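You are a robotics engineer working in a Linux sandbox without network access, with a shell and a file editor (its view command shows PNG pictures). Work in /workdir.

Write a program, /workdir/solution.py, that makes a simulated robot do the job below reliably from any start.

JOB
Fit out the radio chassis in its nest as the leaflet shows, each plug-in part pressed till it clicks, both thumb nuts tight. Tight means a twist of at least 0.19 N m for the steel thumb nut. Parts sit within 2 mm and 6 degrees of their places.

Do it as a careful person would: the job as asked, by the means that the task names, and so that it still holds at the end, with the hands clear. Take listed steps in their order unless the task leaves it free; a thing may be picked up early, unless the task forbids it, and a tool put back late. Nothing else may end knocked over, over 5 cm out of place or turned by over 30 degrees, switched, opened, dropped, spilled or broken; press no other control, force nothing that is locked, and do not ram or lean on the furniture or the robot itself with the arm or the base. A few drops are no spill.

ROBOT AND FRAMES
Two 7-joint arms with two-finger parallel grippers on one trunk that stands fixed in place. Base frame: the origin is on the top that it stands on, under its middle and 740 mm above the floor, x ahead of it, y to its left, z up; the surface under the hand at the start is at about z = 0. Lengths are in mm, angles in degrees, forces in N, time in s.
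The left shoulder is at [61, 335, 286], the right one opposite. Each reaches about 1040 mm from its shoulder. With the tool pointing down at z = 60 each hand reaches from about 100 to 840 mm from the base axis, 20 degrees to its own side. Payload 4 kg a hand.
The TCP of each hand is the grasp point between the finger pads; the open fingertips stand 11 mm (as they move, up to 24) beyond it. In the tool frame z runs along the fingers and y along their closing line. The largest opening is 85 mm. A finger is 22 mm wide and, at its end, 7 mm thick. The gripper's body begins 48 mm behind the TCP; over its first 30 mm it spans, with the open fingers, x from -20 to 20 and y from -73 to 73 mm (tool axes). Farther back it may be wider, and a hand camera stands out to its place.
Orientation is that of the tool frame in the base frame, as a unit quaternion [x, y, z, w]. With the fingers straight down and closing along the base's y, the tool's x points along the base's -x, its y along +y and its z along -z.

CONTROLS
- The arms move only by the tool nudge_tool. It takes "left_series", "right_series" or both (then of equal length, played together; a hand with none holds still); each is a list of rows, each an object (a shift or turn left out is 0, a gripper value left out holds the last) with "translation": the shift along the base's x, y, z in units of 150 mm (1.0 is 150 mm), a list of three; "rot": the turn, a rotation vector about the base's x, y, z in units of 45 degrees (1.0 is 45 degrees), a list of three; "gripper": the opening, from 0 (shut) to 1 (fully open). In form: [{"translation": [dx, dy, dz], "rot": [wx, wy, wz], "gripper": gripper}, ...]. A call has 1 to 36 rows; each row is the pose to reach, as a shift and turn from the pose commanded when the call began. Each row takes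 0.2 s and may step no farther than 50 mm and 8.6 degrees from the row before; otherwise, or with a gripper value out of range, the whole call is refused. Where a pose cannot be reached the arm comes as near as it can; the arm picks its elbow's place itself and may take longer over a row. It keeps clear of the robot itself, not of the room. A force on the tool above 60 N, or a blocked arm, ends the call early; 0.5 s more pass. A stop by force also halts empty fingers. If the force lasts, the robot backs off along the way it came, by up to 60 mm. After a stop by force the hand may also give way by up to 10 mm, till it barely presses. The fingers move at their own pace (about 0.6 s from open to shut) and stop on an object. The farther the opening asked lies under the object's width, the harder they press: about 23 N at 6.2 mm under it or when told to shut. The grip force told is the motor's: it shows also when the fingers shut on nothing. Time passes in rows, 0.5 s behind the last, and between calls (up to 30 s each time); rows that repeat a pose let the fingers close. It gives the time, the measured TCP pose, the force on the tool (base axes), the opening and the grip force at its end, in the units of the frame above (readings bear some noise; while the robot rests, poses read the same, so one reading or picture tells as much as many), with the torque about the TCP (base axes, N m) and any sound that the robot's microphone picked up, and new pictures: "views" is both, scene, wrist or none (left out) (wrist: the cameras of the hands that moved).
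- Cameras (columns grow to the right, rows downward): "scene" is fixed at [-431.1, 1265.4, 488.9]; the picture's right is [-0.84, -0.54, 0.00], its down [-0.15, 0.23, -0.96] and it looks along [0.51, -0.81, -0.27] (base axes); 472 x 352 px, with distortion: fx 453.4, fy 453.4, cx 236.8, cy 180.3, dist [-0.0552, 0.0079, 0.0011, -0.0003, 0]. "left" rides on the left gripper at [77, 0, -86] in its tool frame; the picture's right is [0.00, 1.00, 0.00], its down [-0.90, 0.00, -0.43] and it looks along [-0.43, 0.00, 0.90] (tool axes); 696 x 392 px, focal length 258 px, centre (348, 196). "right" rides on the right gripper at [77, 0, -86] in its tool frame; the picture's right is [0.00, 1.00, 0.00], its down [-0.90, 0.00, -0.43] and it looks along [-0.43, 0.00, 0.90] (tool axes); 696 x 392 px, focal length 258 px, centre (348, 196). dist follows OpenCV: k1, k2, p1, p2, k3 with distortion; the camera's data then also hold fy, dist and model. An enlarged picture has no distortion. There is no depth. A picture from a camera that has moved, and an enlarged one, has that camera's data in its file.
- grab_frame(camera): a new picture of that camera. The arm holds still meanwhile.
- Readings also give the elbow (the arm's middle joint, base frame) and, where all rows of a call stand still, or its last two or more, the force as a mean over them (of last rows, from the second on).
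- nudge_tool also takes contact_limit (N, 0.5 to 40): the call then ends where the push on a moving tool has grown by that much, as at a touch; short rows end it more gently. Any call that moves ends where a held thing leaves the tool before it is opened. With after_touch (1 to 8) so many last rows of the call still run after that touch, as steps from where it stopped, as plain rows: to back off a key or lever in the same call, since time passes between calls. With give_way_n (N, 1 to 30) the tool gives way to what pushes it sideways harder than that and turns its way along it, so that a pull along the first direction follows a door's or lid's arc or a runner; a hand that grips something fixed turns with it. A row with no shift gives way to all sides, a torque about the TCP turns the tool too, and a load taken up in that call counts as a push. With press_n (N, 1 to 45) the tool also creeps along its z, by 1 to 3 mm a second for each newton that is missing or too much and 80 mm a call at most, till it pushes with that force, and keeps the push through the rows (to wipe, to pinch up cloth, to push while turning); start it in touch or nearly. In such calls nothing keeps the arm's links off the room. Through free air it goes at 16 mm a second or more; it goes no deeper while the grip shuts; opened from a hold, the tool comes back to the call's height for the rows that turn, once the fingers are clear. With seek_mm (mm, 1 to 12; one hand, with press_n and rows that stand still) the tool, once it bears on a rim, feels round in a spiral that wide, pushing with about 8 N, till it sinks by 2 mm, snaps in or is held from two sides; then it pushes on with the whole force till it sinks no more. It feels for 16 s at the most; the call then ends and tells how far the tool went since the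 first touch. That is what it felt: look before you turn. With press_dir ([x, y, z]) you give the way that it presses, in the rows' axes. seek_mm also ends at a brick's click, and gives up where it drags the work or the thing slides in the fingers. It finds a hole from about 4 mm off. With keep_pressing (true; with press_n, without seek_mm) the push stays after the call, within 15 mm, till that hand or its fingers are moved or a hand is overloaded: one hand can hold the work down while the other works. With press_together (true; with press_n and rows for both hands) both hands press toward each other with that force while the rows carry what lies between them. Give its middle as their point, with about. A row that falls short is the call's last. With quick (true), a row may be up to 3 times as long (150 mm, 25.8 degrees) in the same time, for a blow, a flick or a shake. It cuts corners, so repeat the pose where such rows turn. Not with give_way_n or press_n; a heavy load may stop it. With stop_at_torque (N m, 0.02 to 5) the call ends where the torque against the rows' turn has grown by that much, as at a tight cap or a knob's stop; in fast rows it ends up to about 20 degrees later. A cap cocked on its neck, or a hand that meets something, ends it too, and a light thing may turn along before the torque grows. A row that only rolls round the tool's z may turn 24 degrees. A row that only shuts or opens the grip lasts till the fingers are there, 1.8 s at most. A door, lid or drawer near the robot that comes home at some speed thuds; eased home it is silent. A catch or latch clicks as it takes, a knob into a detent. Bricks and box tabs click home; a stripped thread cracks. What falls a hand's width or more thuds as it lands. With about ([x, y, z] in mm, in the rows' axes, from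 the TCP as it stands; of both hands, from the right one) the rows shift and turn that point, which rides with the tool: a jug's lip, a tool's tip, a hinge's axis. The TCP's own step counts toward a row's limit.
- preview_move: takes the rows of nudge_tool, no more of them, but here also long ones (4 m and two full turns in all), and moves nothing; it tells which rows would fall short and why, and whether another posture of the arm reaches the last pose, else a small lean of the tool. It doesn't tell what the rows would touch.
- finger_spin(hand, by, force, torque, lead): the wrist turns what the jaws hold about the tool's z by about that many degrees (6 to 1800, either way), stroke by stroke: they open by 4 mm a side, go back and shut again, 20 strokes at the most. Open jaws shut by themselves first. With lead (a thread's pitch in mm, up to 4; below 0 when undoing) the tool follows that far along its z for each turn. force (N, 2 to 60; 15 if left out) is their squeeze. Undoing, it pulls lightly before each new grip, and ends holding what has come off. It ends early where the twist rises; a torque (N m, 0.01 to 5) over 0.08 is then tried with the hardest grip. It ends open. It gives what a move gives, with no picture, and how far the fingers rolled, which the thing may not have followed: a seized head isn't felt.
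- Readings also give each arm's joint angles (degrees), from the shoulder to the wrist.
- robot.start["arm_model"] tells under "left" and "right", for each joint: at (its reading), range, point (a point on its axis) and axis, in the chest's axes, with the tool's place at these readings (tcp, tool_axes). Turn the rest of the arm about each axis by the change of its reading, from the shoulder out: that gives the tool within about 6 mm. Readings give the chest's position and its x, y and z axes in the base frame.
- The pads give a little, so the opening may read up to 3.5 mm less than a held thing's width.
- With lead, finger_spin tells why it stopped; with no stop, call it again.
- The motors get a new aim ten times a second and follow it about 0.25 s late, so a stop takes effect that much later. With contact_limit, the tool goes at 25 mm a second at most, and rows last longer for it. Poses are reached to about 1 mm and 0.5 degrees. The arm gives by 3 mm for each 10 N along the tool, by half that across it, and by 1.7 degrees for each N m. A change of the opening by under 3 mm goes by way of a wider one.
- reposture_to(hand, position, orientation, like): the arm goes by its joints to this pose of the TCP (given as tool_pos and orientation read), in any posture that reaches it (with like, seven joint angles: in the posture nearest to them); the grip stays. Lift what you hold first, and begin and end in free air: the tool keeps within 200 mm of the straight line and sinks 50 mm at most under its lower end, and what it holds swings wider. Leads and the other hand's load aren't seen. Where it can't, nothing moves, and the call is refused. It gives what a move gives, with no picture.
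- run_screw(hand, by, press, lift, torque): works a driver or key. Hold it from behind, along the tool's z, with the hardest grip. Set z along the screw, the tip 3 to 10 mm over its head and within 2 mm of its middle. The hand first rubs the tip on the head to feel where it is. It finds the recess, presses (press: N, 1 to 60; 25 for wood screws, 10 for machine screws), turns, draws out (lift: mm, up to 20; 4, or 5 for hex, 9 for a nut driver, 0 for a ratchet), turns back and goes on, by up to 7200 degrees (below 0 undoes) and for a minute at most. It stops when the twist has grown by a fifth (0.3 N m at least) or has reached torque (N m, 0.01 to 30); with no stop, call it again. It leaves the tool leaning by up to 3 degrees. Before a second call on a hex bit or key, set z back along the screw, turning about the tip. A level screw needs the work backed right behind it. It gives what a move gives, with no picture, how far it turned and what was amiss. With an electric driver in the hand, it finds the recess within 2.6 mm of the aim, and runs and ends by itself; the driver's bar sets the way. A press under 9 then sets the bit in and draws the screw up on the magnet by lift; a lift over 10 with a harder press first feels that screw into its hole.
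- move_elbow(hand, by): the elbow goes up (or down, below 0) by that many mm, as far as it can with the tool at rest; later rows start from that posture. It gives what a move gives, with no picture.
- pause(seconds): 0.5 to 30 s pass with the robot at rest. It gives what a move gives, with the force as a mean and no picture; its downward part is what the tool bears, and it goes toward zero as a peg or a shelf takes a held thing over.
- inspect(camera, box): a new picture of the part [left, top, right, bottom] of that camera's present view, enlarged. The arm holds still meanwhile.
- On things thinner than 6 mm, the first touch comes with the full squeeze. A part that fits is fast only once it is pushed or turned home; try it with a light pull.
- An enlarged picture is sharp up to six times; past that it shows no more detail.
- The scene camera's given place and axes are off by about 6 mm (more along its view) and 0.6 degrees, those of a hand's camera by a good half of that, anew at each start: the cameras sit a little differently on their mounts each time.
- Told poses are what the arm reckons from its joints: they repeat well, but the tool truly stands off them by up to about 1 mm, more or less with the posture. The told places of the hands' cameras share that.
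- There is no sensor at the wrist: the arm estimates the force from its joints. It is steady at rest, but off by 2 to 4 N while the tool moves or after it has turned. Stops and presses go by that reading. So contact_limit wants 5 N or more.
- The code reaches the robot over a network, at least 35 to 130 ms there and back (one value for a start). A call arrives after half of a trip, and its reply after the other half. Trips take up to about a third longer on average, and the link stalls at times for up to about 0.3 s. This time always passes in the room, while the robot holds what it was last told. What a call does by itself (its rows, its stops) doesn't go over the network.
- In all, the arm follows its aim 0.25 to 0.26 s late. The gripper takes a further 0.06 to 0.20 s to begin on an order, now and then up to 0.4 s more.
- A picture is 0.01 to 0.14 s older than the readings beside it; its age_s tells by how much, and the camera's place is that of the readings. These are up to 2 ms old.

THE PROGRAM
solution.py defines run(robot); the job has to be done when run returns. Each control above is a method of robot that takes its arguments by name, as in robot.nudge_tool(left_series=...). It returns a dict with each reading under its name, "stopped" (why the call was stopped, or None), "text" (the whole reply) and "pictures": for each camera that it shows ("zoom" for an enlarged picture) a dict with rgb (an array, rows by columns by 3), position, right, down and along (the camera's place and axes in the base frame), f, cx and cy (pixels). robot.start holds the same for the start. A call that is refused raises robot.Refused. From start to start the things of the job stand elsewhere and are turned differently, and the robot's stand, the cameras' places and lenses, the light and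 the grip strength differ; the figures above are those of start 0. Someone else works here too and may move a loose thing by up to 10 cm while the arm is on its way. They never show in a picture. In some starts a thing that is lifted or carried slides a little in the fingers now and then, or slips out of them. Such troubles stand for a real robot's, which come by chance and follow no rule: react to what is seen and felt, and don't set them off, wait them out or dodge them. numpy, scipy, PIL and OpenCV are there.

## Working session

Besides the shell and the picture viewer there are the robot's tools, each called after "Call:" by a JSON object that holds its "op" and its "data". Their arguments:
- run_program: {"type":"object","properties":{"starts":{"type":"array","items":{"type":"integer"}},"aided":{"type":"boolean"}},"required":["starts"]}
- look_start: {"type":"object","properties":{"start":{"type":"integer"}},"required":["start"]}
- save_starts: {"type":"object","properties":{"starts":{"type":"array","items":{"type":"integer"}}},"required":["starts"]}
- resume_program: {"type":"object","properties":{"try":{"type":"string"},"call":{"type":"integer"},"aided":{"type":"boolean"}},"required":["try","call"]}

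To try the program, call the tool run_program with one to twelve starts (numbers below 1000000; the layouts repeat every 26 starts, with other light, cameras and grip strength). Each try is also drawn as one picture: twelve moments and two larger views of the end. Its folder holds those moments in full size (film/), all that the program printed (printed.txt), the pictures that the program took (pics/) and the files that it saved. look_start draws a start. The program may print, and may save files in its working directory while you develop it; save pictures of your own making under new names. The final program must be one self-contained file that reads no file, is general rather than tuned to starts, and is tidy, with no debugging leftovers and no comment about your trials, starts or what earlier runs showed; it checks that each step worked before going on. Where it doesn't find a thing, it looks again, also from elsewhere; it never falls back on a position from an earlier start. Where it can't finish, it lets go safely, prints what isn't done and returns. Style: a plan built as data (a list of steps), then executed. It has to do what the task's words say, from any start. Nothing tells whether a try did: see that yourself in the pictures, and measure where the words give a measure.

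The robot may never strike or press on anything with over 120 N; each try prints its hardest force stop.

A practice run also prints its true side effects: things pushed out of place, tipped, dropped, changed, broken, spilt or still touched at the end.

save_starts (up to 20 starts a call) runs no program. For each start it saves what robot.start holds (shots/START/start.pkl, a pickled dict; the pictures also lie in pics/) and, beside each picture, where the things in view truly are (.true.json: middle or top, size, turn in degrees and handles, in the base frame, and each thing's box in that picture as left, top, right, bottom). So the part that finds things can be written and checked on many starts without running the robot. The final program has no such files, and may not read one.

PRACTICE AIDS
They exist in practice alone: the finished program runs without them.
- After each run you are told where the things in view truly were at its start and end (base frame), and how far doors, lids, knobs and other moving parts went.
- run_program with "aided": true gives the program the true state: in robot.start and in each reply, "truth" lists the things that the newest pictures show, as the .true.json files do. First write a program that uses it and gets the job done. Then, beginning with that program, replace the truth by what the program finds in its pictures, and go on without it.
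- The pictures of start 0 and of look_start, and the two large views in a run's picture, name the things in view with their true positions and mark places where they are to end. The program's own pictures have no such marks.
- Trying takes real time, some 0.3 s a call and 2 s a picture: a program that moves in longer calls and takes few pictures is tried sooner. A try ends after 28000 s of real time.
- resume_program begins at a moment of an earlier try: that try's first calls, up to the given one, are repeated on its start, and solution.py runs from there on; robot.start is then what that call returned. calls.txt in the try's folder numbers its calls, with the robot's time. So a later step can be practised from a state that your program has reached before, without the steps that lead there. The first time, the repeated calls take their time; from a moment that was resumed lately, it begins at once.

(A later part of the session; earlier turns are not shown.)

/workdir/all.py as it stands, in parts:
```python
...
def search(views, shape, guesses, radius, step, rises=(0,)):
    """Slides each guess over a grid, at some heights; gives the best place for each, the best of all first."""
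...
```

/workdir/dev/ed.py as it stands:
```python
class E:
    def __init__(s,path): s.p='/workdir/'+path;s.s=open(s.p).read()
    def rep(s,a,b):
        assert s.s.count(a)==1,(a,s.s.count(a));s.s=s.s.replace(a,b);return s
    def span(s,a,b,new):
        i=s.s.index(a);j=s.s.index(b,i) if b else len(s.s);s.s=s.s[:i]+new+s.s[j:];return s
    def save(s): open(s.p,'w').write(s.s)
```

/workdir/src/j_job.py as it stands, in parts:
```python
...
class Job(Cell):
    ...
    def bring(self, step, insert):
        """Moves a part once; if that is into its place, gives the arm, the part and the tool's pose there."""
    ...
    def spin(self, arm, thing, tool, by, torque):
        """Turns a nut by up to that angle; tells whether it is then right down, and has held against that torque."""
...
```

```bash
cd /workdir && grep -vE "kept" runs/045_start1105/log.txt | awk -F'[#\\]]' '($2>=489&&$2<=496)||($2>=522&&$2<=529)||($2>=560&&$2<=564)||($2>=594&&$2<=599)||($2>=659&&$2<=665)' | cut -c1-260 | head -50; sed -n 1,60p dev/wrap.py | grep -n "def \|log" | head -20
```

```text
[1156 #489]       l nudge [  0.54  -1.1  -52.98] g=-1 lim=None -> [203.7, -131.9, 54.2] w 36.6 F [0.3, -0.8, 1.0] 
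[1158 #490]       l nudge [  0.   0. -22.] g=-1 lim=7 -> [204.4, -132.9, 32.2] w 36.6 F [1.1, -0.1, 0.1] 
[1160 #491]       l nudge [0 0 0] g=0 lim=None -> [204.4, -132.9, 32.2] w 24.8 F [1.1, -0.4, 0.1] 
[1161 #492]       l nudge [ 0.  0. 95.] g=-1 lim=None -> [204.2, -132.3, 128.0] w 24.8 F [0.1, -0.3, 0.0] 
[1164 #493]       l repos [  46   19    0  122    0   39 -137] -> [291.7, 87.7, 127.6] w 0.0 F [-0.6, -1.6, 0.1] [  48   19    2  122   -1   38 -136] stopped (left hand): the held thing left the tool; the commanded pose is now the measured one heard: thud stop
[1165 #494] TROUBLE the steel thumb nut slipped out of the fingers 
[1167 #496]       r nudge [0. 0. 3.] g=-1 lim=None -> [540.4, -329.1, 402.7] w 36.3 F [2.3, 1.0, -1.5] 
[1240 #522]       r nudge [ 19.72 -27.82 -44.85] g=-1 lim=None -> [260.6, 25.7, 51.9] w 36.6 F [0.0, 0.8, -1.2] 
[1242 #523]       r nudge [  0.   0. -22.] g=-1 lim=7 -> [261.3, 25.5, 32.1] w 36.6 F [0.2, -0.9, 1.3] stopped in row 9 (right hand): the force on the tool changed by as much as was asked; the commanded pose now lies on the row's line, as far along as t
[1243 #524]       r nudge [ 0.    0.   -2.48] g=-1 lim=7 -> [261.3, 25.1, 30.9] w 36.6 F [0.2, -1.0, 3.7] 
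[1244 #525]       r nudge [0 0 0] g=0 lim=None -> [261.2, 25.5, 30.2] w 24.8 F [0.5, -0.1, 3.4] 
[1245 #526]       r nudge [ 0.  0. 22.] g=-1 lim=None -> [261.3, 25.1, 51.3] w 24.8 F [1.5, 0.8, 0.8] 
[1247 #527]       r nudge [-19.83  27.68  73.  ] g=-1 lim=None -> [241.2, 52.9, 124.9] w 0.0 F [-0.6, -0.7, 0.1] stopped in row 5 (right hand): the held thing left the tool; the commanded pose is now the measured one
[1248 #528] TROUBLE the steel thumb nut slipped out of the fingers 
[1330 #560]       l nudge [ 26.66  46.35 -31.03] g=-1 lim=None -> [316.2, 3.5, 48.4] w 36.3 F [1.3, 0.8, 1.4] 
[1332 #561]       l nudge [  0.  -0. -22.] g=-1 lim=7 -> [316.6, 3.1, 26.1] w 36.3 F [0.4, 0.4, -1.6] 
[1334 #562]       l nudge [0 0 0] g=0 lim=None -> [316.5, 3.1, 26.0] w 24.8 F [0.8, -0.3, -1.7] 
[1335 #563]       l nudge [ 0.  0. 22.] g=-1 lim=None -> [316.8, 3.3, 48.3] w 0.0 F [-1.5, 0.0, -0.8] 
[1335 #563] TROUBLE the steel thumb nut slipped out of the fingers 
[1415 #594]       l nudge [ 46.28  26.13 -31.03] g=-1 lim=None -> [310.3, -14.3, 47.9] w 36.6 F [-0.4, -1.1, 1.3] 
[1417 #595]       l nudge [  0.  -0. -22.] g=-1 lim=7 -> [310.5, -14.0, 26.3] w 36.6 F [0.8, -0.2, -0.9] 
[1418 #596]       l nudge [0 0 0] g=0 lim=None -> [310.4, -14.0, 26.3] w 24.8 F [0.3, -0.8, -0.3] 
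[1419 #597]       l nudge [ 0.  0. 22.] g=-1 lim=None -> [310.5, -13.9, 48.4] w 24.8 F [-0.1, -0.8, -2.5] 
[1421 #598]       l nudge [-45.93 -26.52  73.  ] g=-1 lim=None -> [264.0, -40.3, 121.5] w 0.0 F [1.0, -0.6, -2.6] 
[1421 #598] TROUBLE the steel thumb nut slipped out of the fingers 
[1602 #659]       l nudge [ -0.    53.29 -31.  ] g=-1 lim=None -> [433.5, 136.7, 48.5] w 37.4 F [-0.4, 0.0, 0.2] 
[1604 #660]       l nudge [  0.   0. -22.] g=-1 lim=7 -> [433.4, 136.5, 26.1] w 37.4 F [0.8, 0.6, 1.6] 
[1606 #661]       l nudge [0 0 0] g=0 lim=None -> [433.4, 136.5, 26.1] w 24.1 F [0.5, 0.5, 1.4] 
[1607 #662]       l nudge [ 0.  0. 22.] g=-1 lim=None -> [433.2, 136.8, 48.3] w 24.1 F [1.1, 0.2, -1.1] 
[1609 #663]       l nudge [ -0.25 -53.03  73.  ] g=-1 lim=None -> [432.7, 83.7, 121.2] w 0.0 F [1.1, -0.2, 0.6] stopped in row 5 (left hand): the held thing left the tool; the commanded pose is now the measured one
[1610 #664] TROUBLE the steel thumb nut slipped out of the fingers 
7:def note(*a):
9:def slim(x):
16:def keep(name, data):
21:    def __init__(s, robot): s.r = robot; s.start = robot.start; s.Refused = robot.Refused
22:    def __getattr__(s, name):
23:        def call(**k):
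39:def survey_only(robot):
48:def run(robot):
50:    LOG = open('log.txt', 'w'); t = time.time()
```

```bash
cd /workdir && python3 - <<'EOF'
import glob,re,collections
C=collections.Counter();rolled=[]
for f in sorted(glob.glob('runs/03[0-9]_*/log.txt')+glob.glob('runs/045*/log.txt')):
    seq=[];cur=None
    for l in open(f):
        if 'STEP' in l and 'nut tight' in l:
            if cur: seq.append(cur)
            cur=''
        if 'spun' in l and cur is not None:
            r=float(re.search(r'rolled: ([\d.]+)',l).group(1));ok='torque asked' in l
            cur+=('T' if ok else '.') if r<=125 else ('L' if ok else 'l')
            if ok and r<=125: rolled.append(r)
    if cur: seq.append(cur)
    for s in seq: C[s.lstrip('l')]+=1
print(C.most_common());import numpy as np;print(np.percentile(rolled,[5,25,50,75,95]))
EOF
ls runs/045_start233 | grep -E "hover" | head -4 | tr '\n' ' '; cat dev/b1.py
```

```text
[('TT', 27), ('LT', 18), ('T.T', 11), ('T..T', 9), ('L.T', 6), ('L..T', 5), ('.', 4), ('.........................................', 1), ('T...T.T', 1), ('L...T...T.T', 1)]
[ 1.  2. 11. 21. 86.]
032_hover.pkl 036_hover.pkl 043_hover.pkl 044_hover.pkl from lib import *
ims=[]
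for f in sys.argv[1:]:
    (v,name,a,*b),t=kept(f); k=KINDS[name]; p=b[0] if b else a
    im=draw(v,k.shape_at(p),p,1); ims.append(cv2.resize(im,(640,int(640*im.shape[0]/im.shape[1]))))
h=max(i.shape[0] for i in ims); ims=[np.pad(i,((0,h-i.shape[0]),(0,0),(0,0))) for i in ims]
while len(ims)%2: ims.append(ims[0]*0)
cv2.imwrite('/workdir/pics/m.png',np.vstack([np.hstack(ims[i:i+2]) for i in range(0,len(ims),2)]))
```

```bash
cd /workdir && python3 - <<'EOF'
import glob,re,collections
for f in sorted(glob.glob('runs/0[234][0-9]_*/log.txt')):
    seq=[];slip=False
    for l in open(f):
        m=re.search(r'STEP (.*) (left|right) pitch (\d+) (\d+) cost \S+ final (\w+) \[.*\] \[(.*)\]',l)
        if m: seq.append([m.group(1).split(' into')[0].split(' onto')[0][:18],m.group(3),round(float(m.group(6).split()[2])),''])
        if 'TROUBLE' in l and seq:
            seq[-1][3]+='S' if 'slipped' in l else 'x'; slip|='slipped' in l
    if slip:
        names={s[0] for s in seq if 'S' in s[3]}
        print(f[5:-8],'|'.join(n+': '+' '.join(f"{s[1]}/{s[2]}{s[3]}" for s in seq if s[0]==n) for n in names))
EOF
cd dev && python3 b1.py ../runs/045_start233/036_hover.pkl ../runs/045_start233/043_hover.pkl ../runs/045_start1105/086_hover.pkl ../runs/045_start1105/097_hover.pkl
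```

```text
025_start105 silver tuner: 0/1S 0/1|first thumb nut ti: 0/1S 0/1S 20/1 0/1Sxx
025_start120 orange relay: 0/1 0/1x 0/1S 0/1|green blade fuse: 0/1S 36/0 0/1
028_start135 first spacer: 8/1S 8/1
028_start142 second spacer: 16/1S
030_start159 gold shield can: 0/1S
030_start176 first thumb nut ti: 0/1S 0/1
030_start177 first spacer: 0/1S 8/1
031_start188 brown power connec: 0/1S 54/0x 54/0x 63/0 0/1
031_start190 grey speaker conne: 0/1S 0/1|red blade fuse: 20/1 0/1S 0/0x 0/0x 0/0x 0/0x 0/0x 0/0x 0/0x 0/0x 0/0x 0/0x 0/0x 0/0x
032_start194 second thumb nut t: 45/-1 54/0S 24/1 0/1|first thumb nut ti: 0/1S 0/1|board: 0/1S 0/1
032_start197 gold shield can: 0/1S
032_start201 first thumb nut ti: 0/1S 54/-1 45/0 0/1|second thumb nut t: 45/-1S 45/-1 45/0 0/1|brown power connec: 0/1S 0/1
033_start210 first spacer: 0/1S 0/1|second spacer: 0/1S 0/1
033_start214 bridge: 0/1x 8/1S 0/1x 0/1x 8/1x 0/1x 16/1x 8/1x 0/1x 8/1x 8/1x 0/1|first thumb nut ti: 0/1S 0/1
033_start217 gold shield can: 30/1 0/1S 17/0 45/0x 45/0x 45/0 0/1
037_start224 first thumb nut ti: 0/1x 0/1x 0/1x 0/1x 0/1x 0/1x 0/1S 45/-1x 54/-1 45/0 0/1x 0/1x 0/1x 0/1x 0/1x
045_start1042 second thumb nut t: 10/1S 45/-1 45/0 0/1xx
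045_start1105 black heat sink: 20/1S 0/1|second thumb nut t: 0/1S 27/0S 45/-1S 45/-1S 54/-1 45/0S 54/-1 45/0 0/1
045_start1116 brown power connec: 0/1S 45/0S 14/1 45/-1 45/0 0/1
045_start236 orange relay: 0/1S 0/1 0/1
```

View /workdir/pics/m.png

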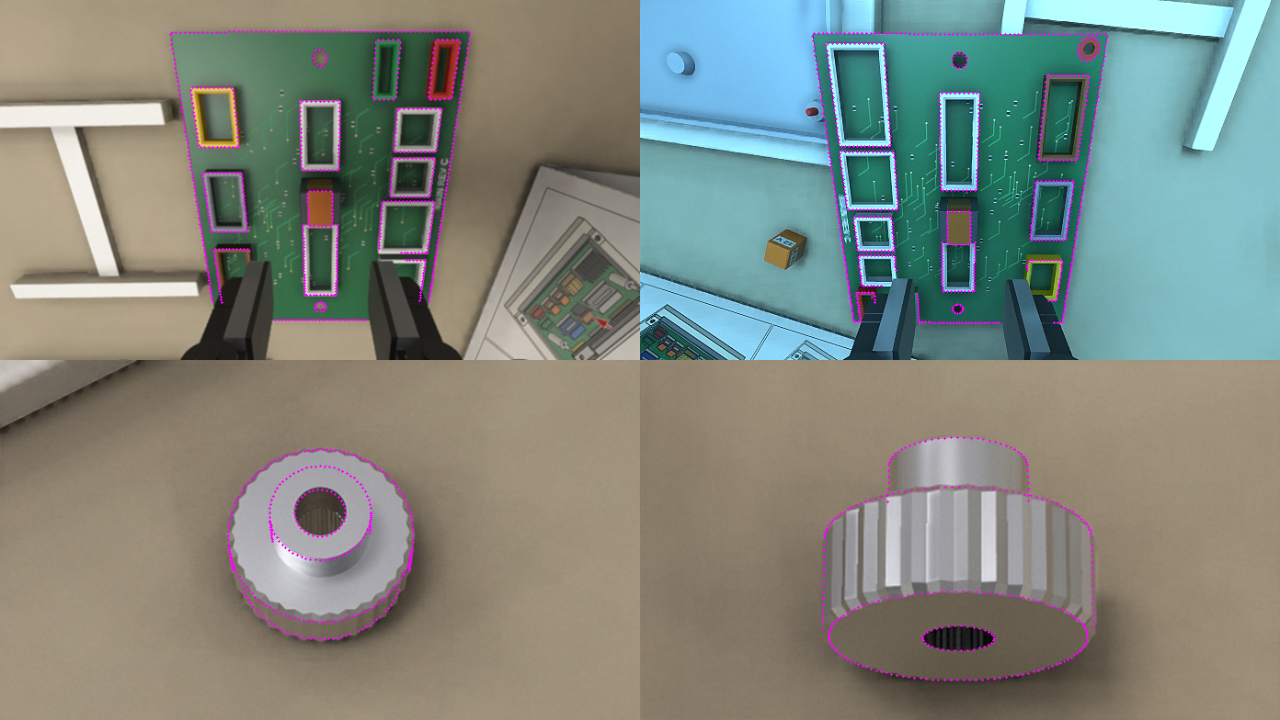

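```bash
cd /workdir && grep -vE "kept" runs/045_start233/log.txt | awk -F'[#\\]]' '($2>=109&&$2<=131)||($2>=152&&$2<=176)' | cut -c1-215
```

```text
[227 #109] hover green main board 0.7394129505743898 0.821917808219178 [ 0.1   0.09 -0.78] 0.2196591402771252
[230 #110]       l nudge [ -0.36  -0.07 -53.7 ] g=-1 lim=None -> [320.3, 186.5, 55.5] w 32.3 F [1.5, -4.5, -1.2] 
[232 #111]       l nudge [ -0.04   0.   -22.  ] g=-1 lim=7 -> [320.0, 186.9, 33.9] w 32.3 F [-0.2, 0.0, -0.9] 
[234 #112]       l nudge [0 0 0] g=0 lim=None -> [320.2, 186.8, 34.0] w 20.0 F [-1.1, 0.6, -0.6] 
[236 #113]       l nudge [ 0.35  0.08 95.  ] g=-1 lim=None -> [321.0, 187.1, 129.7] w 20.0 F [-0.4, 0.4, -2.1] 
[244 #114]       l repos [ 71  25   0 111   0  44  20] -> [191.7, -46.6, 128.4] w 20.0 F [-1.4, 0.0, -1.6] [ 70  26   0 111   0  44  20] 
[245 #115]       l nudge [ -0.01   0.08 -19.04] g=-1 lim=None -> [191.5, -45.5, 109.1] w 20.0 F [-0.3, -0.6, -1.9] 
[246 #116]       l nudge [ 0.  0. -5.] g=-1 lim=None -> [191.9, -45.9, 104.3] w 20.0 F [0.2, -0.3, -2.1] 
[248 #117]       l nudge [  0.   0. -10.] g=-1 lim=6 -> [192.0, -46.0, 94.7] w 20.0 F [-0.9, -0.5, -1.2] 
[251 #118]       l nudge [  0.   0. -39.] g=-1 lim=7 -> [192.0, -45.9, 58.0] w 20.0 F [-0.2, 1.7, 5.3] 
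[254 #120]       l nudge [0. 0. 0.] g=-1 lim=7 -> [192.0, -45.8, 58.0] w 20.0 F [0.0, 0.1, 2.6] 
[256 #122]       l nudge [ 0.  0. -7.] g=-1 lim=7 -> [192.0, -45.7, 58.0] w 20.0 F [-0.3, 0.3, 2.2] stopped in row 3 (left hand): the force on the tool changed by as much as was asked; the commanded pose now lies on
[257 #123]       l nudge [ 0.    0.   -9.72] g=-1 lim=7 -> [192.0, -45.8, 57.9] w 20.0 F [0.3, 0.1, 2.4] stopped in row 3 (left hand): the force on the tool changed by as much as was asked; the commanded pose now li
[257 #123] thread on (0, 0) 4.6 [0.12 0.  ]
[258 #124]       l nudge [ 0.    0.   46.38] g=-1 lim=None -> [192.0, -45.9, 104.3] w 20.0 F [1.2, -0.6, -0.3] 
[261 #125]       l nudge [  0.   0. -10.] g=-1 lim=6 -> [191.9, -45.8, 94.2] w 20.0 F [-0.4, 0.2, -0.5] 
[264 #126]       l nudge [  0.   0. -39.] g=-1 lim=7 -> [192.2, -45.8, 58.0] w 20.0 F [-1.1, 1.6, 5.4] 
[266 #128]       l nudge [0. 0. 0.] g=-1 lim=7 -> [192.2, -45.8, 58.0] w 20.0 F [-0.3, 0.8, 3.7] 
[268 #130]       l nudge [ 0.  0. -7.] g=-1 lim=7 -> [192.2, -45.8, 57.9] w 20.0 F [-0.1, 0.6, 3.6] stopped in row 3 (left hand): the force on the tool changed by as much as was asked; the commanded pose now lies on
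[270 #131]       l nudge [ 0.    0.   -9.62] g=-1 lim=7 -> [192.3, -45.6, 58.0] w 20.0 F [0.0, 0.4, -0.1] stopped in row 3 (left hand): the force on the tool changed by as much as was asked; the commanded pose now l
[270 #131] thread on (0, 0) 4.7 [-0.08  0.3 ]
[306 #152]       l nudge [-2.    0.   46.58] g=-1 lim=None -> [191.3, -45.1, 105.1] w 20.0 F [1.9, 0.8, -1.6] 
[309 #153]       l nudge [  0.   0. -10.] g=-1 lim=6 -> [191.3, -45.8, 95.4] w 20.0 F [2.7, -0.4, 0.5] 
[312 #154]       l nudge [  0.   0. -39.] g=-1 lim=7 -> [191.3, -45.8, 60.8] w 20.0 F [1.2, -0.6, 0.5] stopped in row 15 (left hand): the force on the tool changed by as much as was asked; the commanded pose now lie
[313 #155]       l nudge [ 0.    0.   -5.52] g=-1 lim=7 -> [191.4, -46.1, 60.8] w 20.0 F [0.7, 0.0, 1.9] stopped in row 3 (left hand): the force on the tool changed by as much as was asked; the commanded pose now li
[313 #155] thread on (0, -1) 7.5 [ 0.23 -0.52]
[313 #155] TROUBLE the green main board does not go over the studs 
[315 #157]       r nudge [0. 0. 3.] g=-1 lim=None -> [243.7, -513.2, 402.9] w 31.9 F [1.0, 1.0, -0.3] 
[318 #159]       l nudge [ 0.    0.   74.06] g=-1 lim=None -> [191.1, -45.5, 134.8] w 20.0 F [-0.1, -0.5, -2.2] 
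[323 #160]       l repos [  29   15    0  128    0   37 -118] -> [294.7, 82.4, 131.7] w 0.0 F [0.3, -2.1, -1.7] [ 44  20  -3 121   2  40 -62] stopped (left hand): the held thing left the tool; the commanded pose is 
[326 #163]       l nudge [0. 0. 3.] g=-1 lim=None -> [294.2, 82.8, 134.6] w 0.0 F [0.4, -1.7, -1.2] 
[329 #164]       l repos [ 60  10   0  90   0  81 -80] -> [250.1, 1.2, 339.7] w 0.0 F [0.6, -2.1, -1.3] [ 58  10  -2  90   0  80 -80] 
[330 #167] identify [  47.7  -130.64   10.  ] []
[330 #167] scan ['green ma']
[336 #168]       l repos [  40   -7    0  107    0   80 -160] -> [259.3, 162.4, 339.9] w 0.0 F [0.2, 1.3, 0.3] [  39   -7   -1  107    0   80 -160] 
[338 #171] identify [272.   139.59  10.  ] [('green ma', (0.49)), ('brown po', (0.2)), ('silver t', (0.2)), ('hold-dow', (0.15))]
[338 #172] identify [188.5  194.52  10.  ] [('grey spe', (0.24)), ('silver t', (0.23)), ('hold-dow', (0.08)), ('white sp', (0.03))]
[338 #173] identify [333.85 -61.81  10.  ] [('grey spe', (0.06)), ('black he', (0.02))]
[338 #174] identify [59.74 -2.24 10.  ] []
[338 #174] scan []
[338 #174] examine green main board 0 views 1.0 (([0., 0., 1.]), ([292.35, 118.61,  25.95])) was [0. 0. 1.] [292.35 118.61  25.95]
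[338 #174] STEP board onto the studs, red ring over the red pin right pitch 9 0 cost 4 final True [291.98 116.78  14.1 ] [0. 0. 1.]
[348 #175]       l repos [ -15   24    0   59    0   97 -100] -> [524.2, 454.7, 399.2] w 0.0 F [1.2, 1.9, -0.7] [-13  24   4  59  -2  97 -99] 
[350 #176]       r repos [-15  -7   0  96   0  91  30] -> [311.4, -396.1, 400.0] w 31.9 F [0.9, 0.3, 0.2] [-16  -7  -1  96   0  91  30] 
```

```bash
cd /workdir && cat runs/0[234][0-9]_*/log.txt | grep "thread on" | awk '{print $7}' | sort -n | awk '{h[int($1+100)-100]++} END {for(k in h) print k":"h[k]}' | sort -n | tr '\n' ' '; echo; grep -l "over the studs" runs/0[234]*/log.txt; cat runs/03[0-3]*/log.txt runs/045*/log.txt | grep TROUBLE | sed 's/.*TROUBLE //; s/the [a-z -]* \(slipped\|was not\|is no\|has been\|does not go\|leaves\|is out\)/X \1/' | cut -c1-70 | sort | uniq -c | sort -rn | head -20; ls -d runs/03[0-3]*_* runs/045*_* | wc -l
```

```text
-2:1 -1:14 0:267 1:11 2:25 3:16 4:8 5:4 6:105 7:11 9:1 17:1 18:2 33:1 35:1 46:10 
runs/025_start113/log.txt
runs/025_start114/log.txt
runs/031_start190/log.txt
runs/045_start233/log.txt
     23 X is out of reach
     15 X slipped out of the fingers 
     14 X was not between the fingers 
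     13 X slipped out of the fingers
     13 X has been moved
      7 X was not between the fingers
      6 the robot refused a move: it found no way there; nothing moved
      6 X does not go down 
      5 the robot refused a move: it found no way there; nothing moved 
      3 the thumb nut does not get tight 
      3 something is in the way on the bench
      3 X is no longer where it was 
      2 X is no longer where it was
      1 X is nowhere to be seen
      1 X does not go over the studs 
      1 X does not go over the studs
56
```

```bash
cd /workdir && ls && grep -n "persist\|def spin\|self.spin" src/*.py && wc -l solution.py && cmp solution.py /tmp/final_v2.py
```

```text
all.py
build.sh
dev
lst.py
lst2.py
pics
runs
shots
solution.py
src
start0
src/j_job.py:19:    def persist(self, action, tries):
src/j_job.py:53:            arm, thing, tool = self.persist(lambda: self.bring(step, insert), 14)
src/j_job.py:54:            self.persist(lambda: thing not in self.room.things or secure(arm, thing, tool), 6)
src/j_job.py:310:    def spin(self, arm, thing, tool, by, torque):
src/j_job.py:328:        if not any(self.spin(arm, thing, tool, 720, 0.22) for _ in range(7)):
src/j_job.py:330:        if not any(self.spin(arm, thing, tool, 120, torque) for torque in (0.3, 0.26, 0.22)):
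src/j_job.py:341:        job.persist(job.prepare, 3)
2299 solution.py
```

```bash
cd /workdir && cat src/j_job.py
```

```text
# ---------------------------------------------------------------- the job

NUDGES = [(0, 0), (0, 0), (1.3, 0), (-1.3, 0), (0, 1), (0, -1)]     # where to try if a part does not go in
CLOSE_REACHES = (2, 1.4, 1, 0.6, 0.4)   # how far edges are sought, round by round, for a part in its place
NUT_RISE = 6.6          # a nut rests this far over its seat before it is turned
NUT_GRIP_RISE = 3.0     # fingers that turn it stay this much higher than on a seated nut, clear of the bridge


class Job(Cell):
    """Carries out the steps of the plan."""

    def __init__(self, robot):
        super().__init__(robot)
        self.board_place = None     # where the board has come to lie, in the chassis's frame
        self.nut_height = None      # how far the nut that is being turned stands over its seat

    def persist(self, action, tries):
        """Repeats an action till it gives a result; after a trouble the hands are freed first."""
        reason = "it takes too many moves"
        for _ in range(tries):
            try:
                if result := action():
                    return result
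            except Failure:
                raise
            except Exception as trouble:
                note("TROUBLE", trouble, "" if isinstance(trouble, Trouble) else "BUG " + traceback.format_exc())  # dev
                reason = str(trouble)
                print(f"Trouble: {reason}.")
                self.free_hands()
        raise Failure(reason)

    def prepare(self):
        """Finds the chassis, trues up both cameras on it, and looks for the parts."""
        self.room.things.clear()
        if not self.survey([CHASSIS], self.room.bench[:3, 3], 100):
            raise Trouble("the chassis is nowhere to be seen")
        self.chassis = self.room.things[0]
        self.chassis.fitted = True
        for arm in sorted(self.arms.values(), key=lambda arm: gap(arm.pose, self.chassis.pose)[0]):
            self.calibrate(arm, self.chassis)
        self.survey(PARTS)
        keep("room", (self.room.bench, self.room.leaflet, [(t.kind.name, t.pose) for t in self.room.things], self.cells, self.seen_bare))  # dev
        return True

    def do(self, step):
        """Brings a part into its place, and then makes sure that it holds there."""
        insert, secure = {"lay": (self.lay, self.check_laid), "plug": (self.plug, self.press_home),
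                          "screw": (self.start_nut, self.tighten)}[step.action]
        for _ in range(3):
            arm, thing, tool = self.persist(lambda: self.bring(step, insert), 14)
            self.persist(lambda: thing not in self.room.things or secure(arm, thing, tool), 6)
            if thing in self.room.things:
                break
        else:
            raise Failure(f"the {step.kind.name} does not stay in its place")
        if step.kind is BOARD:
            self.chassis_views = self.chassis_round()

    def bring(self, step, insert):
        """Moves a part once; if that is into its place, gives the arm, the part and the tool's pose there."""
        goal = self.chassis.pose @ at(*step.place)
        transfer = cheapest(self.planner(thing).plan(goal, step.action == "screw", self.free_spots(thing))
                            for thing in self.locate(step.kind))
        if transfer is IMPOSSIBLE:
            for thing in self.loose(step.kind):
                self.lose(thing)
            raise Trouble(f"the {step.kind.name} is out of reach")
        note("STEP", step.title, transfer.take.side, "pitch", round(tilt_of(transfer.take.poses[0])), round(tilt_of(transfer.leave.poses[0])), "cost", round(transfer.cost), "final", transfer.final, transfer.thing.pose[:3, 3], step.kind.up_at(transfer.thing.pose))  # dev
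        with self.working_at(transfer.take) as arm:
            self.take(arm, transfer)
        with self.working_at(transfer.leave):
            if not transfer.final:
                return self.set_down(arm, transfer.goal)
            insert(arm, inverse(self.chassis.pose) @ transfer.goal)
        return arm, transfer.thing, transfer.thing.pose @ inverse(arm.held)

    def planner(self, thing):
        return Planner(self.room, thing, self.shunned, {side: arm.joints for side, arm in self.arms.items()})

    def free_spots(self, thing):
        """Places on the bench with room for a thing and the fingers, spread out, those near the chassis first."""
        needed = np.hypot(*thing.kind.size[:2]) / 2 + 25
        taken = self.cells[~self.seen_bare & (np.linalg.norm(self.cells - thing.pose[:3, 3], axis=1) > needed - 15)]
        free = ((cdist(self.cells, taken).min(1, initial=np.inf) > needed - 5)
                & on_bench(self.room.bench, self.cells, needed + 20)
                & (Space(self.room.solids(without=thing)[1:]).distance(self.cells + 5 * Z) > needed))
        spots = sorted(self.cells[free], key=lambda cell: np.linalg.norm(cell - self.chassis.pose[:3, 3]))
        return spread_out(spots, 70)[:20]

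    # taking and putting down

    def take(self, arm, transfer):
        """Grips a thing where a close look shows it, and lifts it."""
        thing, kind, grasp = transfer.thing, transfer.thing.kind, transfer.grasp
        thing.pose = transfer.start
        arm.grip(grasp.width + grasp.play)
        view = self.look(arm, apply(thing.pose, kind.outer(10)), without=thing)
        if thing.astray:
            shape = kind.fallen_shape or kind.shape
            pose, score = refine([view], shape, thing.pose, (0.7, 0.7, 0.7, 1, 1, 1), (2, 1.4, 1, 0.6))
        else:
            score, pose = find_again(view, kind, thing.pose)
        note("hover", kind.name, score, filled(view, kind, pose), (pose - thing.pose)[:3, 3], gap(pose, thing.pose)[1])  # dev
        keep("hover", (view, kind.name, thing.pose, pose))  # dev
        if score < POSSIBLE:
            self.abandon(transfer, "is no longer where it was")
        moved, thing.pose, tool = max(gap(pose, thing.pose)), pose, pose @ grasp.pose
        if moved > 8:
            thing.certainty = min(score, SURE)
            raise Trouble(f"the {kind.name} has been moved")
        arm.move(way_in(tool))
        if arm.feel(tool, 7, 3):
            self.abandon(transfer, "leaves no room for the fingers")
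        arm.grip(0)
        if abs(arm.opening - grasp.width) > 2.5:
            arm.grip(max(arm.opening + 6, grasp.width + grasp.play))
            self.abandon(transfer, "was not between the fingers")
        miss = inverse(arm.pose) @ tool
        arm.load, arm.held = thing, pose_of(miss[:3, 3] * [1, 0, 1], turn_of(miss) * Y) @ inverse(grasp.pose)
        arm.least_opening = max(0.5 * arm.opening, arm.opening - 4)
        if thing.astray or tilt_of(tool) > 12:
            arm.rise(50 if thing.astray else 22)
        lift = (transfer.take.poses[3] - transfer.take.poses[2])[:3, 3]
        arm.shift(shifted(arm.commanded, lift - (arm.commanded - tool)[2, 3] * Z), 25)

    def abandon(self, transfer, reason):
        self.shunned.append(transfer.take)
        self.lose(transfer.thing)
        raise Trouble(f"the {transfer.thing.kind.name} {reason}")

    @staticmethod
    def let_go(arm, pose, fitted):
        """Opens the fingers, bearing down a little so that they do not lift the thing, and draws them off."""
        thing, arm.load = arm.load, None
        thing.pose, thing.fitted, thing.astray = pose, fitted, False
        ease = arm.pose[2, 3] - arm.commanded[2, 3] - 1.0 * fitted
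        arm.shift(shifted(arm.commanded, ease * Z), 25, arm.opening + 6)
        arm.rise(max(35, CARRY_HEIGHT - pose[2, 3]))

    def set_down(self, arm, goal):
        """Stands the load on the bench."""
        thing, tool = arm.load, goal @ inverse(arm.held)
        arm.move(shifted(tool, 38 * Z))
        if not arm.feel(shifted(tool, 9 * Z), 6, 4):
            arm.feel(shifted(tool, -5 * Z), 6, 1.5)
        height = (arm.pose @ arm.held)[2, 3] - goal[2, 3]
        note("set down", height)  # dev
        if height > 9:
            self.seen_bare &= np.linalg.norm(self.cells - goal[:3, 3], axis=1) > 30
            raise Blocked("something is in the way on the bench")
        if thing.astray or not is_upright(thing.pose) or height > 1.5:
            self.disturbed.add(thing.kind)
            thing.certainty = LIKELY
        self.let_go(arm, goal, False)

    def free_hands(self):
        """Raises the hands; a load goes back to where it was taken from, or to a free spot."""
        for arm in sorted(self.arms.values(), key=lambda arm: arm.load is not None):
            for _ in range(6):
                    arm.rest()
                    if arm.dropped:
                        thing, arm.load = arm.load, None
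                        thing.pose = arm.pose @ arm.held
                        self.lose(thing)
                    arm.rise(max(3, 135 - arm.pose[2, 3]))
                    if arm.load:
                        self.put_back(arm)
                    break

    def put_back(self, arm):
        thing, grasp = arm.load, Grasp(inverse(arm.held), arm.opening, arm.load.kind.up_at(arm.load.pose))
        planner = self.planner(thing)
        rests = [at(*spot[:2], 0, yaw) @ thing.kind.resting(grasp.up)
                 for spot in self.free_spots(thing)[:8] for yaw in range(0, 360, 45)]
        leaves = [(rest, planner.leaving(arm.side, rest, grasp))
                  for rest in (rests if thing.astray else [thing.pose, *rests])]
        transfer = cheapest(Transfer(leave.cost + 10 * (rest is not thing.pose), goal=rest, leave=leave)
                            for rest, leave in leaves if leave)
        if transfer is IMPOSSIBLE:
            raise Trouble("there is no place to put the part down")
        with self.working_at(transfer.leave):
            self.set_down(arm, transfer.goal)

    # fitting

    @staticmethod
    def lower(arm, seat, tool, force, step, firm=True):
        """Goes down toward a tool pose till it meets that force; gives the load's height over its seat."""
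        (arm.feel if firm else arm.push)(tool, force, step)
        return (arm.pose @ arm.held)[2, 3] - seat[2, 3]

    def plug(self, arm, place):
        """Presses the load into its socket, till it clicks or the fingers can press no harder."""
        kind = arm.load.kind
        arm.move(shifted(arm.chassis @ place @ inverse(arm.held), 35 * Z))
        view = arm.picture(apply(arm.pose @ arm.held, kind.outer(25)))
        for thing in self.room.things:
            if thing.fitted and thing.kind not in (BOARD, CHASSIS):
                view.hide(apply(thing.pose, thing.kind.outer()), 1)
        view.hide(apply(arm.pose @ arm.held, kind.outer()), 1.5)
        board = arm.chassis @ self.board_place
        board, _ = refine([view], BOARD.shape, board, (0.7, 0.7, 0.3, 0.1, 0.1, 0.2), (1.5, 1, 0.6, 0.4))
        note("board", (inverse(arm.chassis @ self.board_place) @ board)[:3, 3], _)  # dev
        seat = board @ at(z=-BOARD_LEVEL) @ place
        for nudge in NUDGES:
            tool = seat @ at(*nudge) @ inverse(arm.held)
            arm.move(shifted(tool, (kind.rim + 2.5) * Z), 12)
            arm.sounds.clear()
            heights = []
            for force in (9, 14, 19, 23):
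                heights.append(self.lower(arm, seat, shifted(tool, -9 * Z), force, 1, force < 10) - kind.rim)
                note("plug", nudge, force, round(heights[-1] + kind.rim, 1), (inverse(seat) @ arm.pose @ arm.held)[:2, 3], arm.sounds)  # dev
                if arm.clicked or force > 20 and heights[0] < -1.1 and heights[-1] < -2.5:
                    if arm.clicked and heights[-1] + kind.rim > 1:
                        arm.feel(shifted(tool, -9 * Z), 12, 1)
                    return self.let_go(arm, seat, True)
                if force > 10 and heights[-1] > max(-2.0, heights[-2] - 0.7):
                    break
        raise Trouble(f"the {kind.name} does not go into its socket")

    def confirm(self, thing, quality):
        """Counts a fitted part as lost if it does not show in its place."""
        if quality < POSSIBLE:
            self.lose(thing)
            raise Trouble(f"the {thing.kind.name} is not in its place")

    def height_seen(self, arm, thing, guesses):
        """How far a part stands over its seat, by a close look."""
        view = arm.picture(apply(thing.pose, thing.kind.outer(10)))
        shape = thing.kind.shape.above(-1 if thing.kind is BRIDGE else thing.kind.rim + 3)
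        fits = (refine([view], shape, shifted(thing.pose, z * Z), (0.3, 0.3, 2, 0.01, 0.01, 0.3), CLOSE_REACHES)
                for z in guesses)
        quality, pose = best_of(result[::-1] for result in fits)
        note("seated", thing.kind.name, pose[2, 3] - thing.pose[2, 3], quality, arm.sounds)  # dev
        keep("seated", (view, thing.kind.name, thing.pose))  # dev
        self.confirm(thing, quality)
        return pose[2, 3] - thing.pose[2, 3]

    def press_home(self, arm, thing, tool):
        """Unless a part has clicked and shows right down in its socket, presses on its top with the shut fingers."""
        if self.height_seen(arm, thing, (0, 4.5)) < 2 and arm.clicked:
            return True
        lowest = np.array([-10 * np.sign(round(tool[2, 0], 1)), 0, fingertip(0)])
        touch = shifted(tool, apply(thing.pose, thing.kind.size[2] * Z) - apply(tool, lowest))
        arm.grip(0)
        arm.move(shifted(touch, 12 * Z))
        for force in (12, 18, 24, 32):
            arm.push(shifted(touch, -14 * Z), force, 1)
            height = arm.pose[2, 3] - touch[2, 3]
            note("PRESS", force, height, arm.sounds)  # dev
            if arm.clicked and height < 1.5:
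                break
        arm.rise(60)
        if not arm.clicked or height > 1.5:
            raise Trouble(f"the {thing.kind.name} does not click into its socket")
        return True

    def thread_on(self, arm, place, rest, slack):
        """Lowers the load over the studs till it rests at about that height over its place; gives its seat."""
        seat = arm.chassis @ place
        above = STUD_TOP + 3 - seat[2, 3]
        arm.move(shifted(seat @ inverse(arm.held), (above + 5) * Z))
        for nudge in NUDGES:
            tool = seat @ at(*nudge) @ inverse(arm.held)
            arm.move(shifted(tool, above * Z), 12)
            for level, force, step in ((max(rest + 2, above - 10), 6, 1.5), (rest + 2, 7, 3), (rest - 5, 7, 1.5)):
                height = self.lower(arm, seat, shifted(tool, level * Z), force, step)
                if arm.stopped:
                    break
            note("thread on", nudge, round(height, 1), (inverse(seat) @ arm.pose @ arm.held)[:2, 3])  # dev
            if height < rest + slack:
                return seat
        raise Trouble(f"the {arm.load.kind.name} does not go over the studs")

    def lay(self, arm, place):
        self.let_go(arm, self.thread_on(arm, place, 0, 4), True)

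    def check_laid(self, arm, thing, tool):
        """Makes sure that a part lies right down, and notes exactly where the board lies."""
        if thing.kind is BOARD:
            view = arm.picture(apply(thing.pose, BOARD.outer(4)))
            pose, quality = refine([view], BOARD.shape, thing.pose, (1, 1, 3, 1, 1, 1), CLOSE_REACHES)
            self.confirm(thing, quality)
            place = inverse(arm.chassis) @ pose
            note("board seated", place[:3, 3], turn_of(place), quality)  # dev
            self.board_place, height = at(*place[:2, 3], BOARD_LEVEL, yaw_of(place)), place[2, 3] - BOARD_LEVEL
        else:
            height = self.height_seen(arm, thing, (0, 4.5))
        if height > 2.5:
            raise Trouble(f"the {thing.kind.name} does not lie right down")
        return True

    def start_nut(self, arm, place):
        """Turns a nut onto its thread, bearing down on it, till it holds against a light pull."""
        seat = self.thread_on(arm, place, NUT_RISE, 2.5)
        for _ in range(3):
            arm.shift(shifted(swung(arm.commanded, seat[:3, 3], -50), -1.5 * Z), 25)
            caught = arm.push(shifted(arm.commanded, 5 * Z), 6, 1)
            note("nut caught", caught, (arm.pose @ arm.held)[2, 3] - seat[2, 3], arm.joints[6])  # dev
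            if caught:
                arm.load.pose, arm.load.fitted, arm.load, self.nut_height = seat, True, None, NUT_RISE
                return
            arm.feel(shifted(arm.commanded, -8 * Z), 7, 1.5)
        raise Trouble("the thumb nut does not catch its thread")

    def spin(self, arm, thing, tool, by, torque):
        """Turns a nut by up to that angle; tells whether it is then right down, and has held against that torque."""
        level = max(self.nut_height, NUT_GRIP_RISE)
        grip = shifted(swung(tool, tool[:3, 3], yaw_of(arm.pose) - yaw_of(tool)), level * Z)
        if arm.pose[2, 3] > grip[2, 3] + 15:
            arm.move(shifted(grip, 15 * Z))
        arm.feel(grip, 8, 2)
        lead = float(np.clip((level - NUT_GRIP_RISE) * 360 / by, 0.01, 1))
        reply = arm.call("finger_spin", hand=arm.side, by=by, force=15, torque=torque, lead=lead)
        arm.aim = arm.reading
        note("spun", arm.pose[:3, 3] - tool[:3, 3], [l for l in reply["text"].split("\n") if not l.startswith(("left", "right", "chest", "t:"))])  # dev
        if arm.opening < NUT.size[0] + 5:
            arm.grip(NUT.size[0] + 9)
        self.nut_height = np.clip(self.height_seen(arm, thing, (0, 3, 6)), 0, NUT_RISE)
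        return "torque asked" in reply["text"] and self.nut_height < 1.5

    def tighten(self, arm, thing, tool):
        """Turns a nut down till the twist rises, then tries it with a twist well over what counts as tight."""
        if not any(self.spin(arm, thing, tool, 720, 0.22) for _ in range(7)):
            raise Trouble("the thumb nut does not go down")
        if not any(self.spin(arm, thing, tool, 120, torque) for torque in (0.3, 0.26, 0.22)):
            raise Trouble("the thumb nut does not get tight")
        arm.rise(40)
        return True


def run(robot):
    """Works through the plan; if a step cannot be done, lets go safely and tells what is left."""
    job, left = None, list(PLAN)
    try:
        job = Job(robot)
        job.persist(job.prepare, 3)
        while left:
            job.do(left[0])
            left.pop(0)
    except Exception as reason:
        note("END", traceback.format_exc())  # dev
        print(f"Stopped: {reason}. Not done: " + "; ".join(step.title for step in left))
    if job:
        job.free_hands()
    if not left:
        print("All parts are fitted and both thumb nuts are tight.")
```

```bash
cd /workdir && python3 - <<'E'
import sys; sys.path.insert(0,'dev')
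from ed import E
E('src/j_job.py').rep("self.bring(step, insert), 14)","self.bring(step, insert), 25)").rep("self.spin(arm, thing, tool, 120, torque)","self.spin(arm, thing, tool, 240, torque)").save()
E
./build.sh final; diff solution.py /tmp/final_v2.py; awk 'length>120' solution.py | wc -l; python3 -c "import solution; print('ok')"; cp solution.py /tmp/final_v3.py; grep -n "open(\|pickle\|# dev\|note(\|keep(" solution.py
```

```text
2015c2015
<             arm, thing, tool = self.persist(lambda: self.bring(step, insert), 25)
---
>             arm, thing, tool = self.persist(lambda: self.bring(step, insert), 14)
2279c2279
<         if not any(self.spin(arm, thing, tool, 240, torque) for torque in (0.3, 0.26, 0.22)):
---
>         if not any(self.spin(arm, thing, tool, 120, torque) for torque in (0.3, 0.26, 0.22)):
0
ok
```

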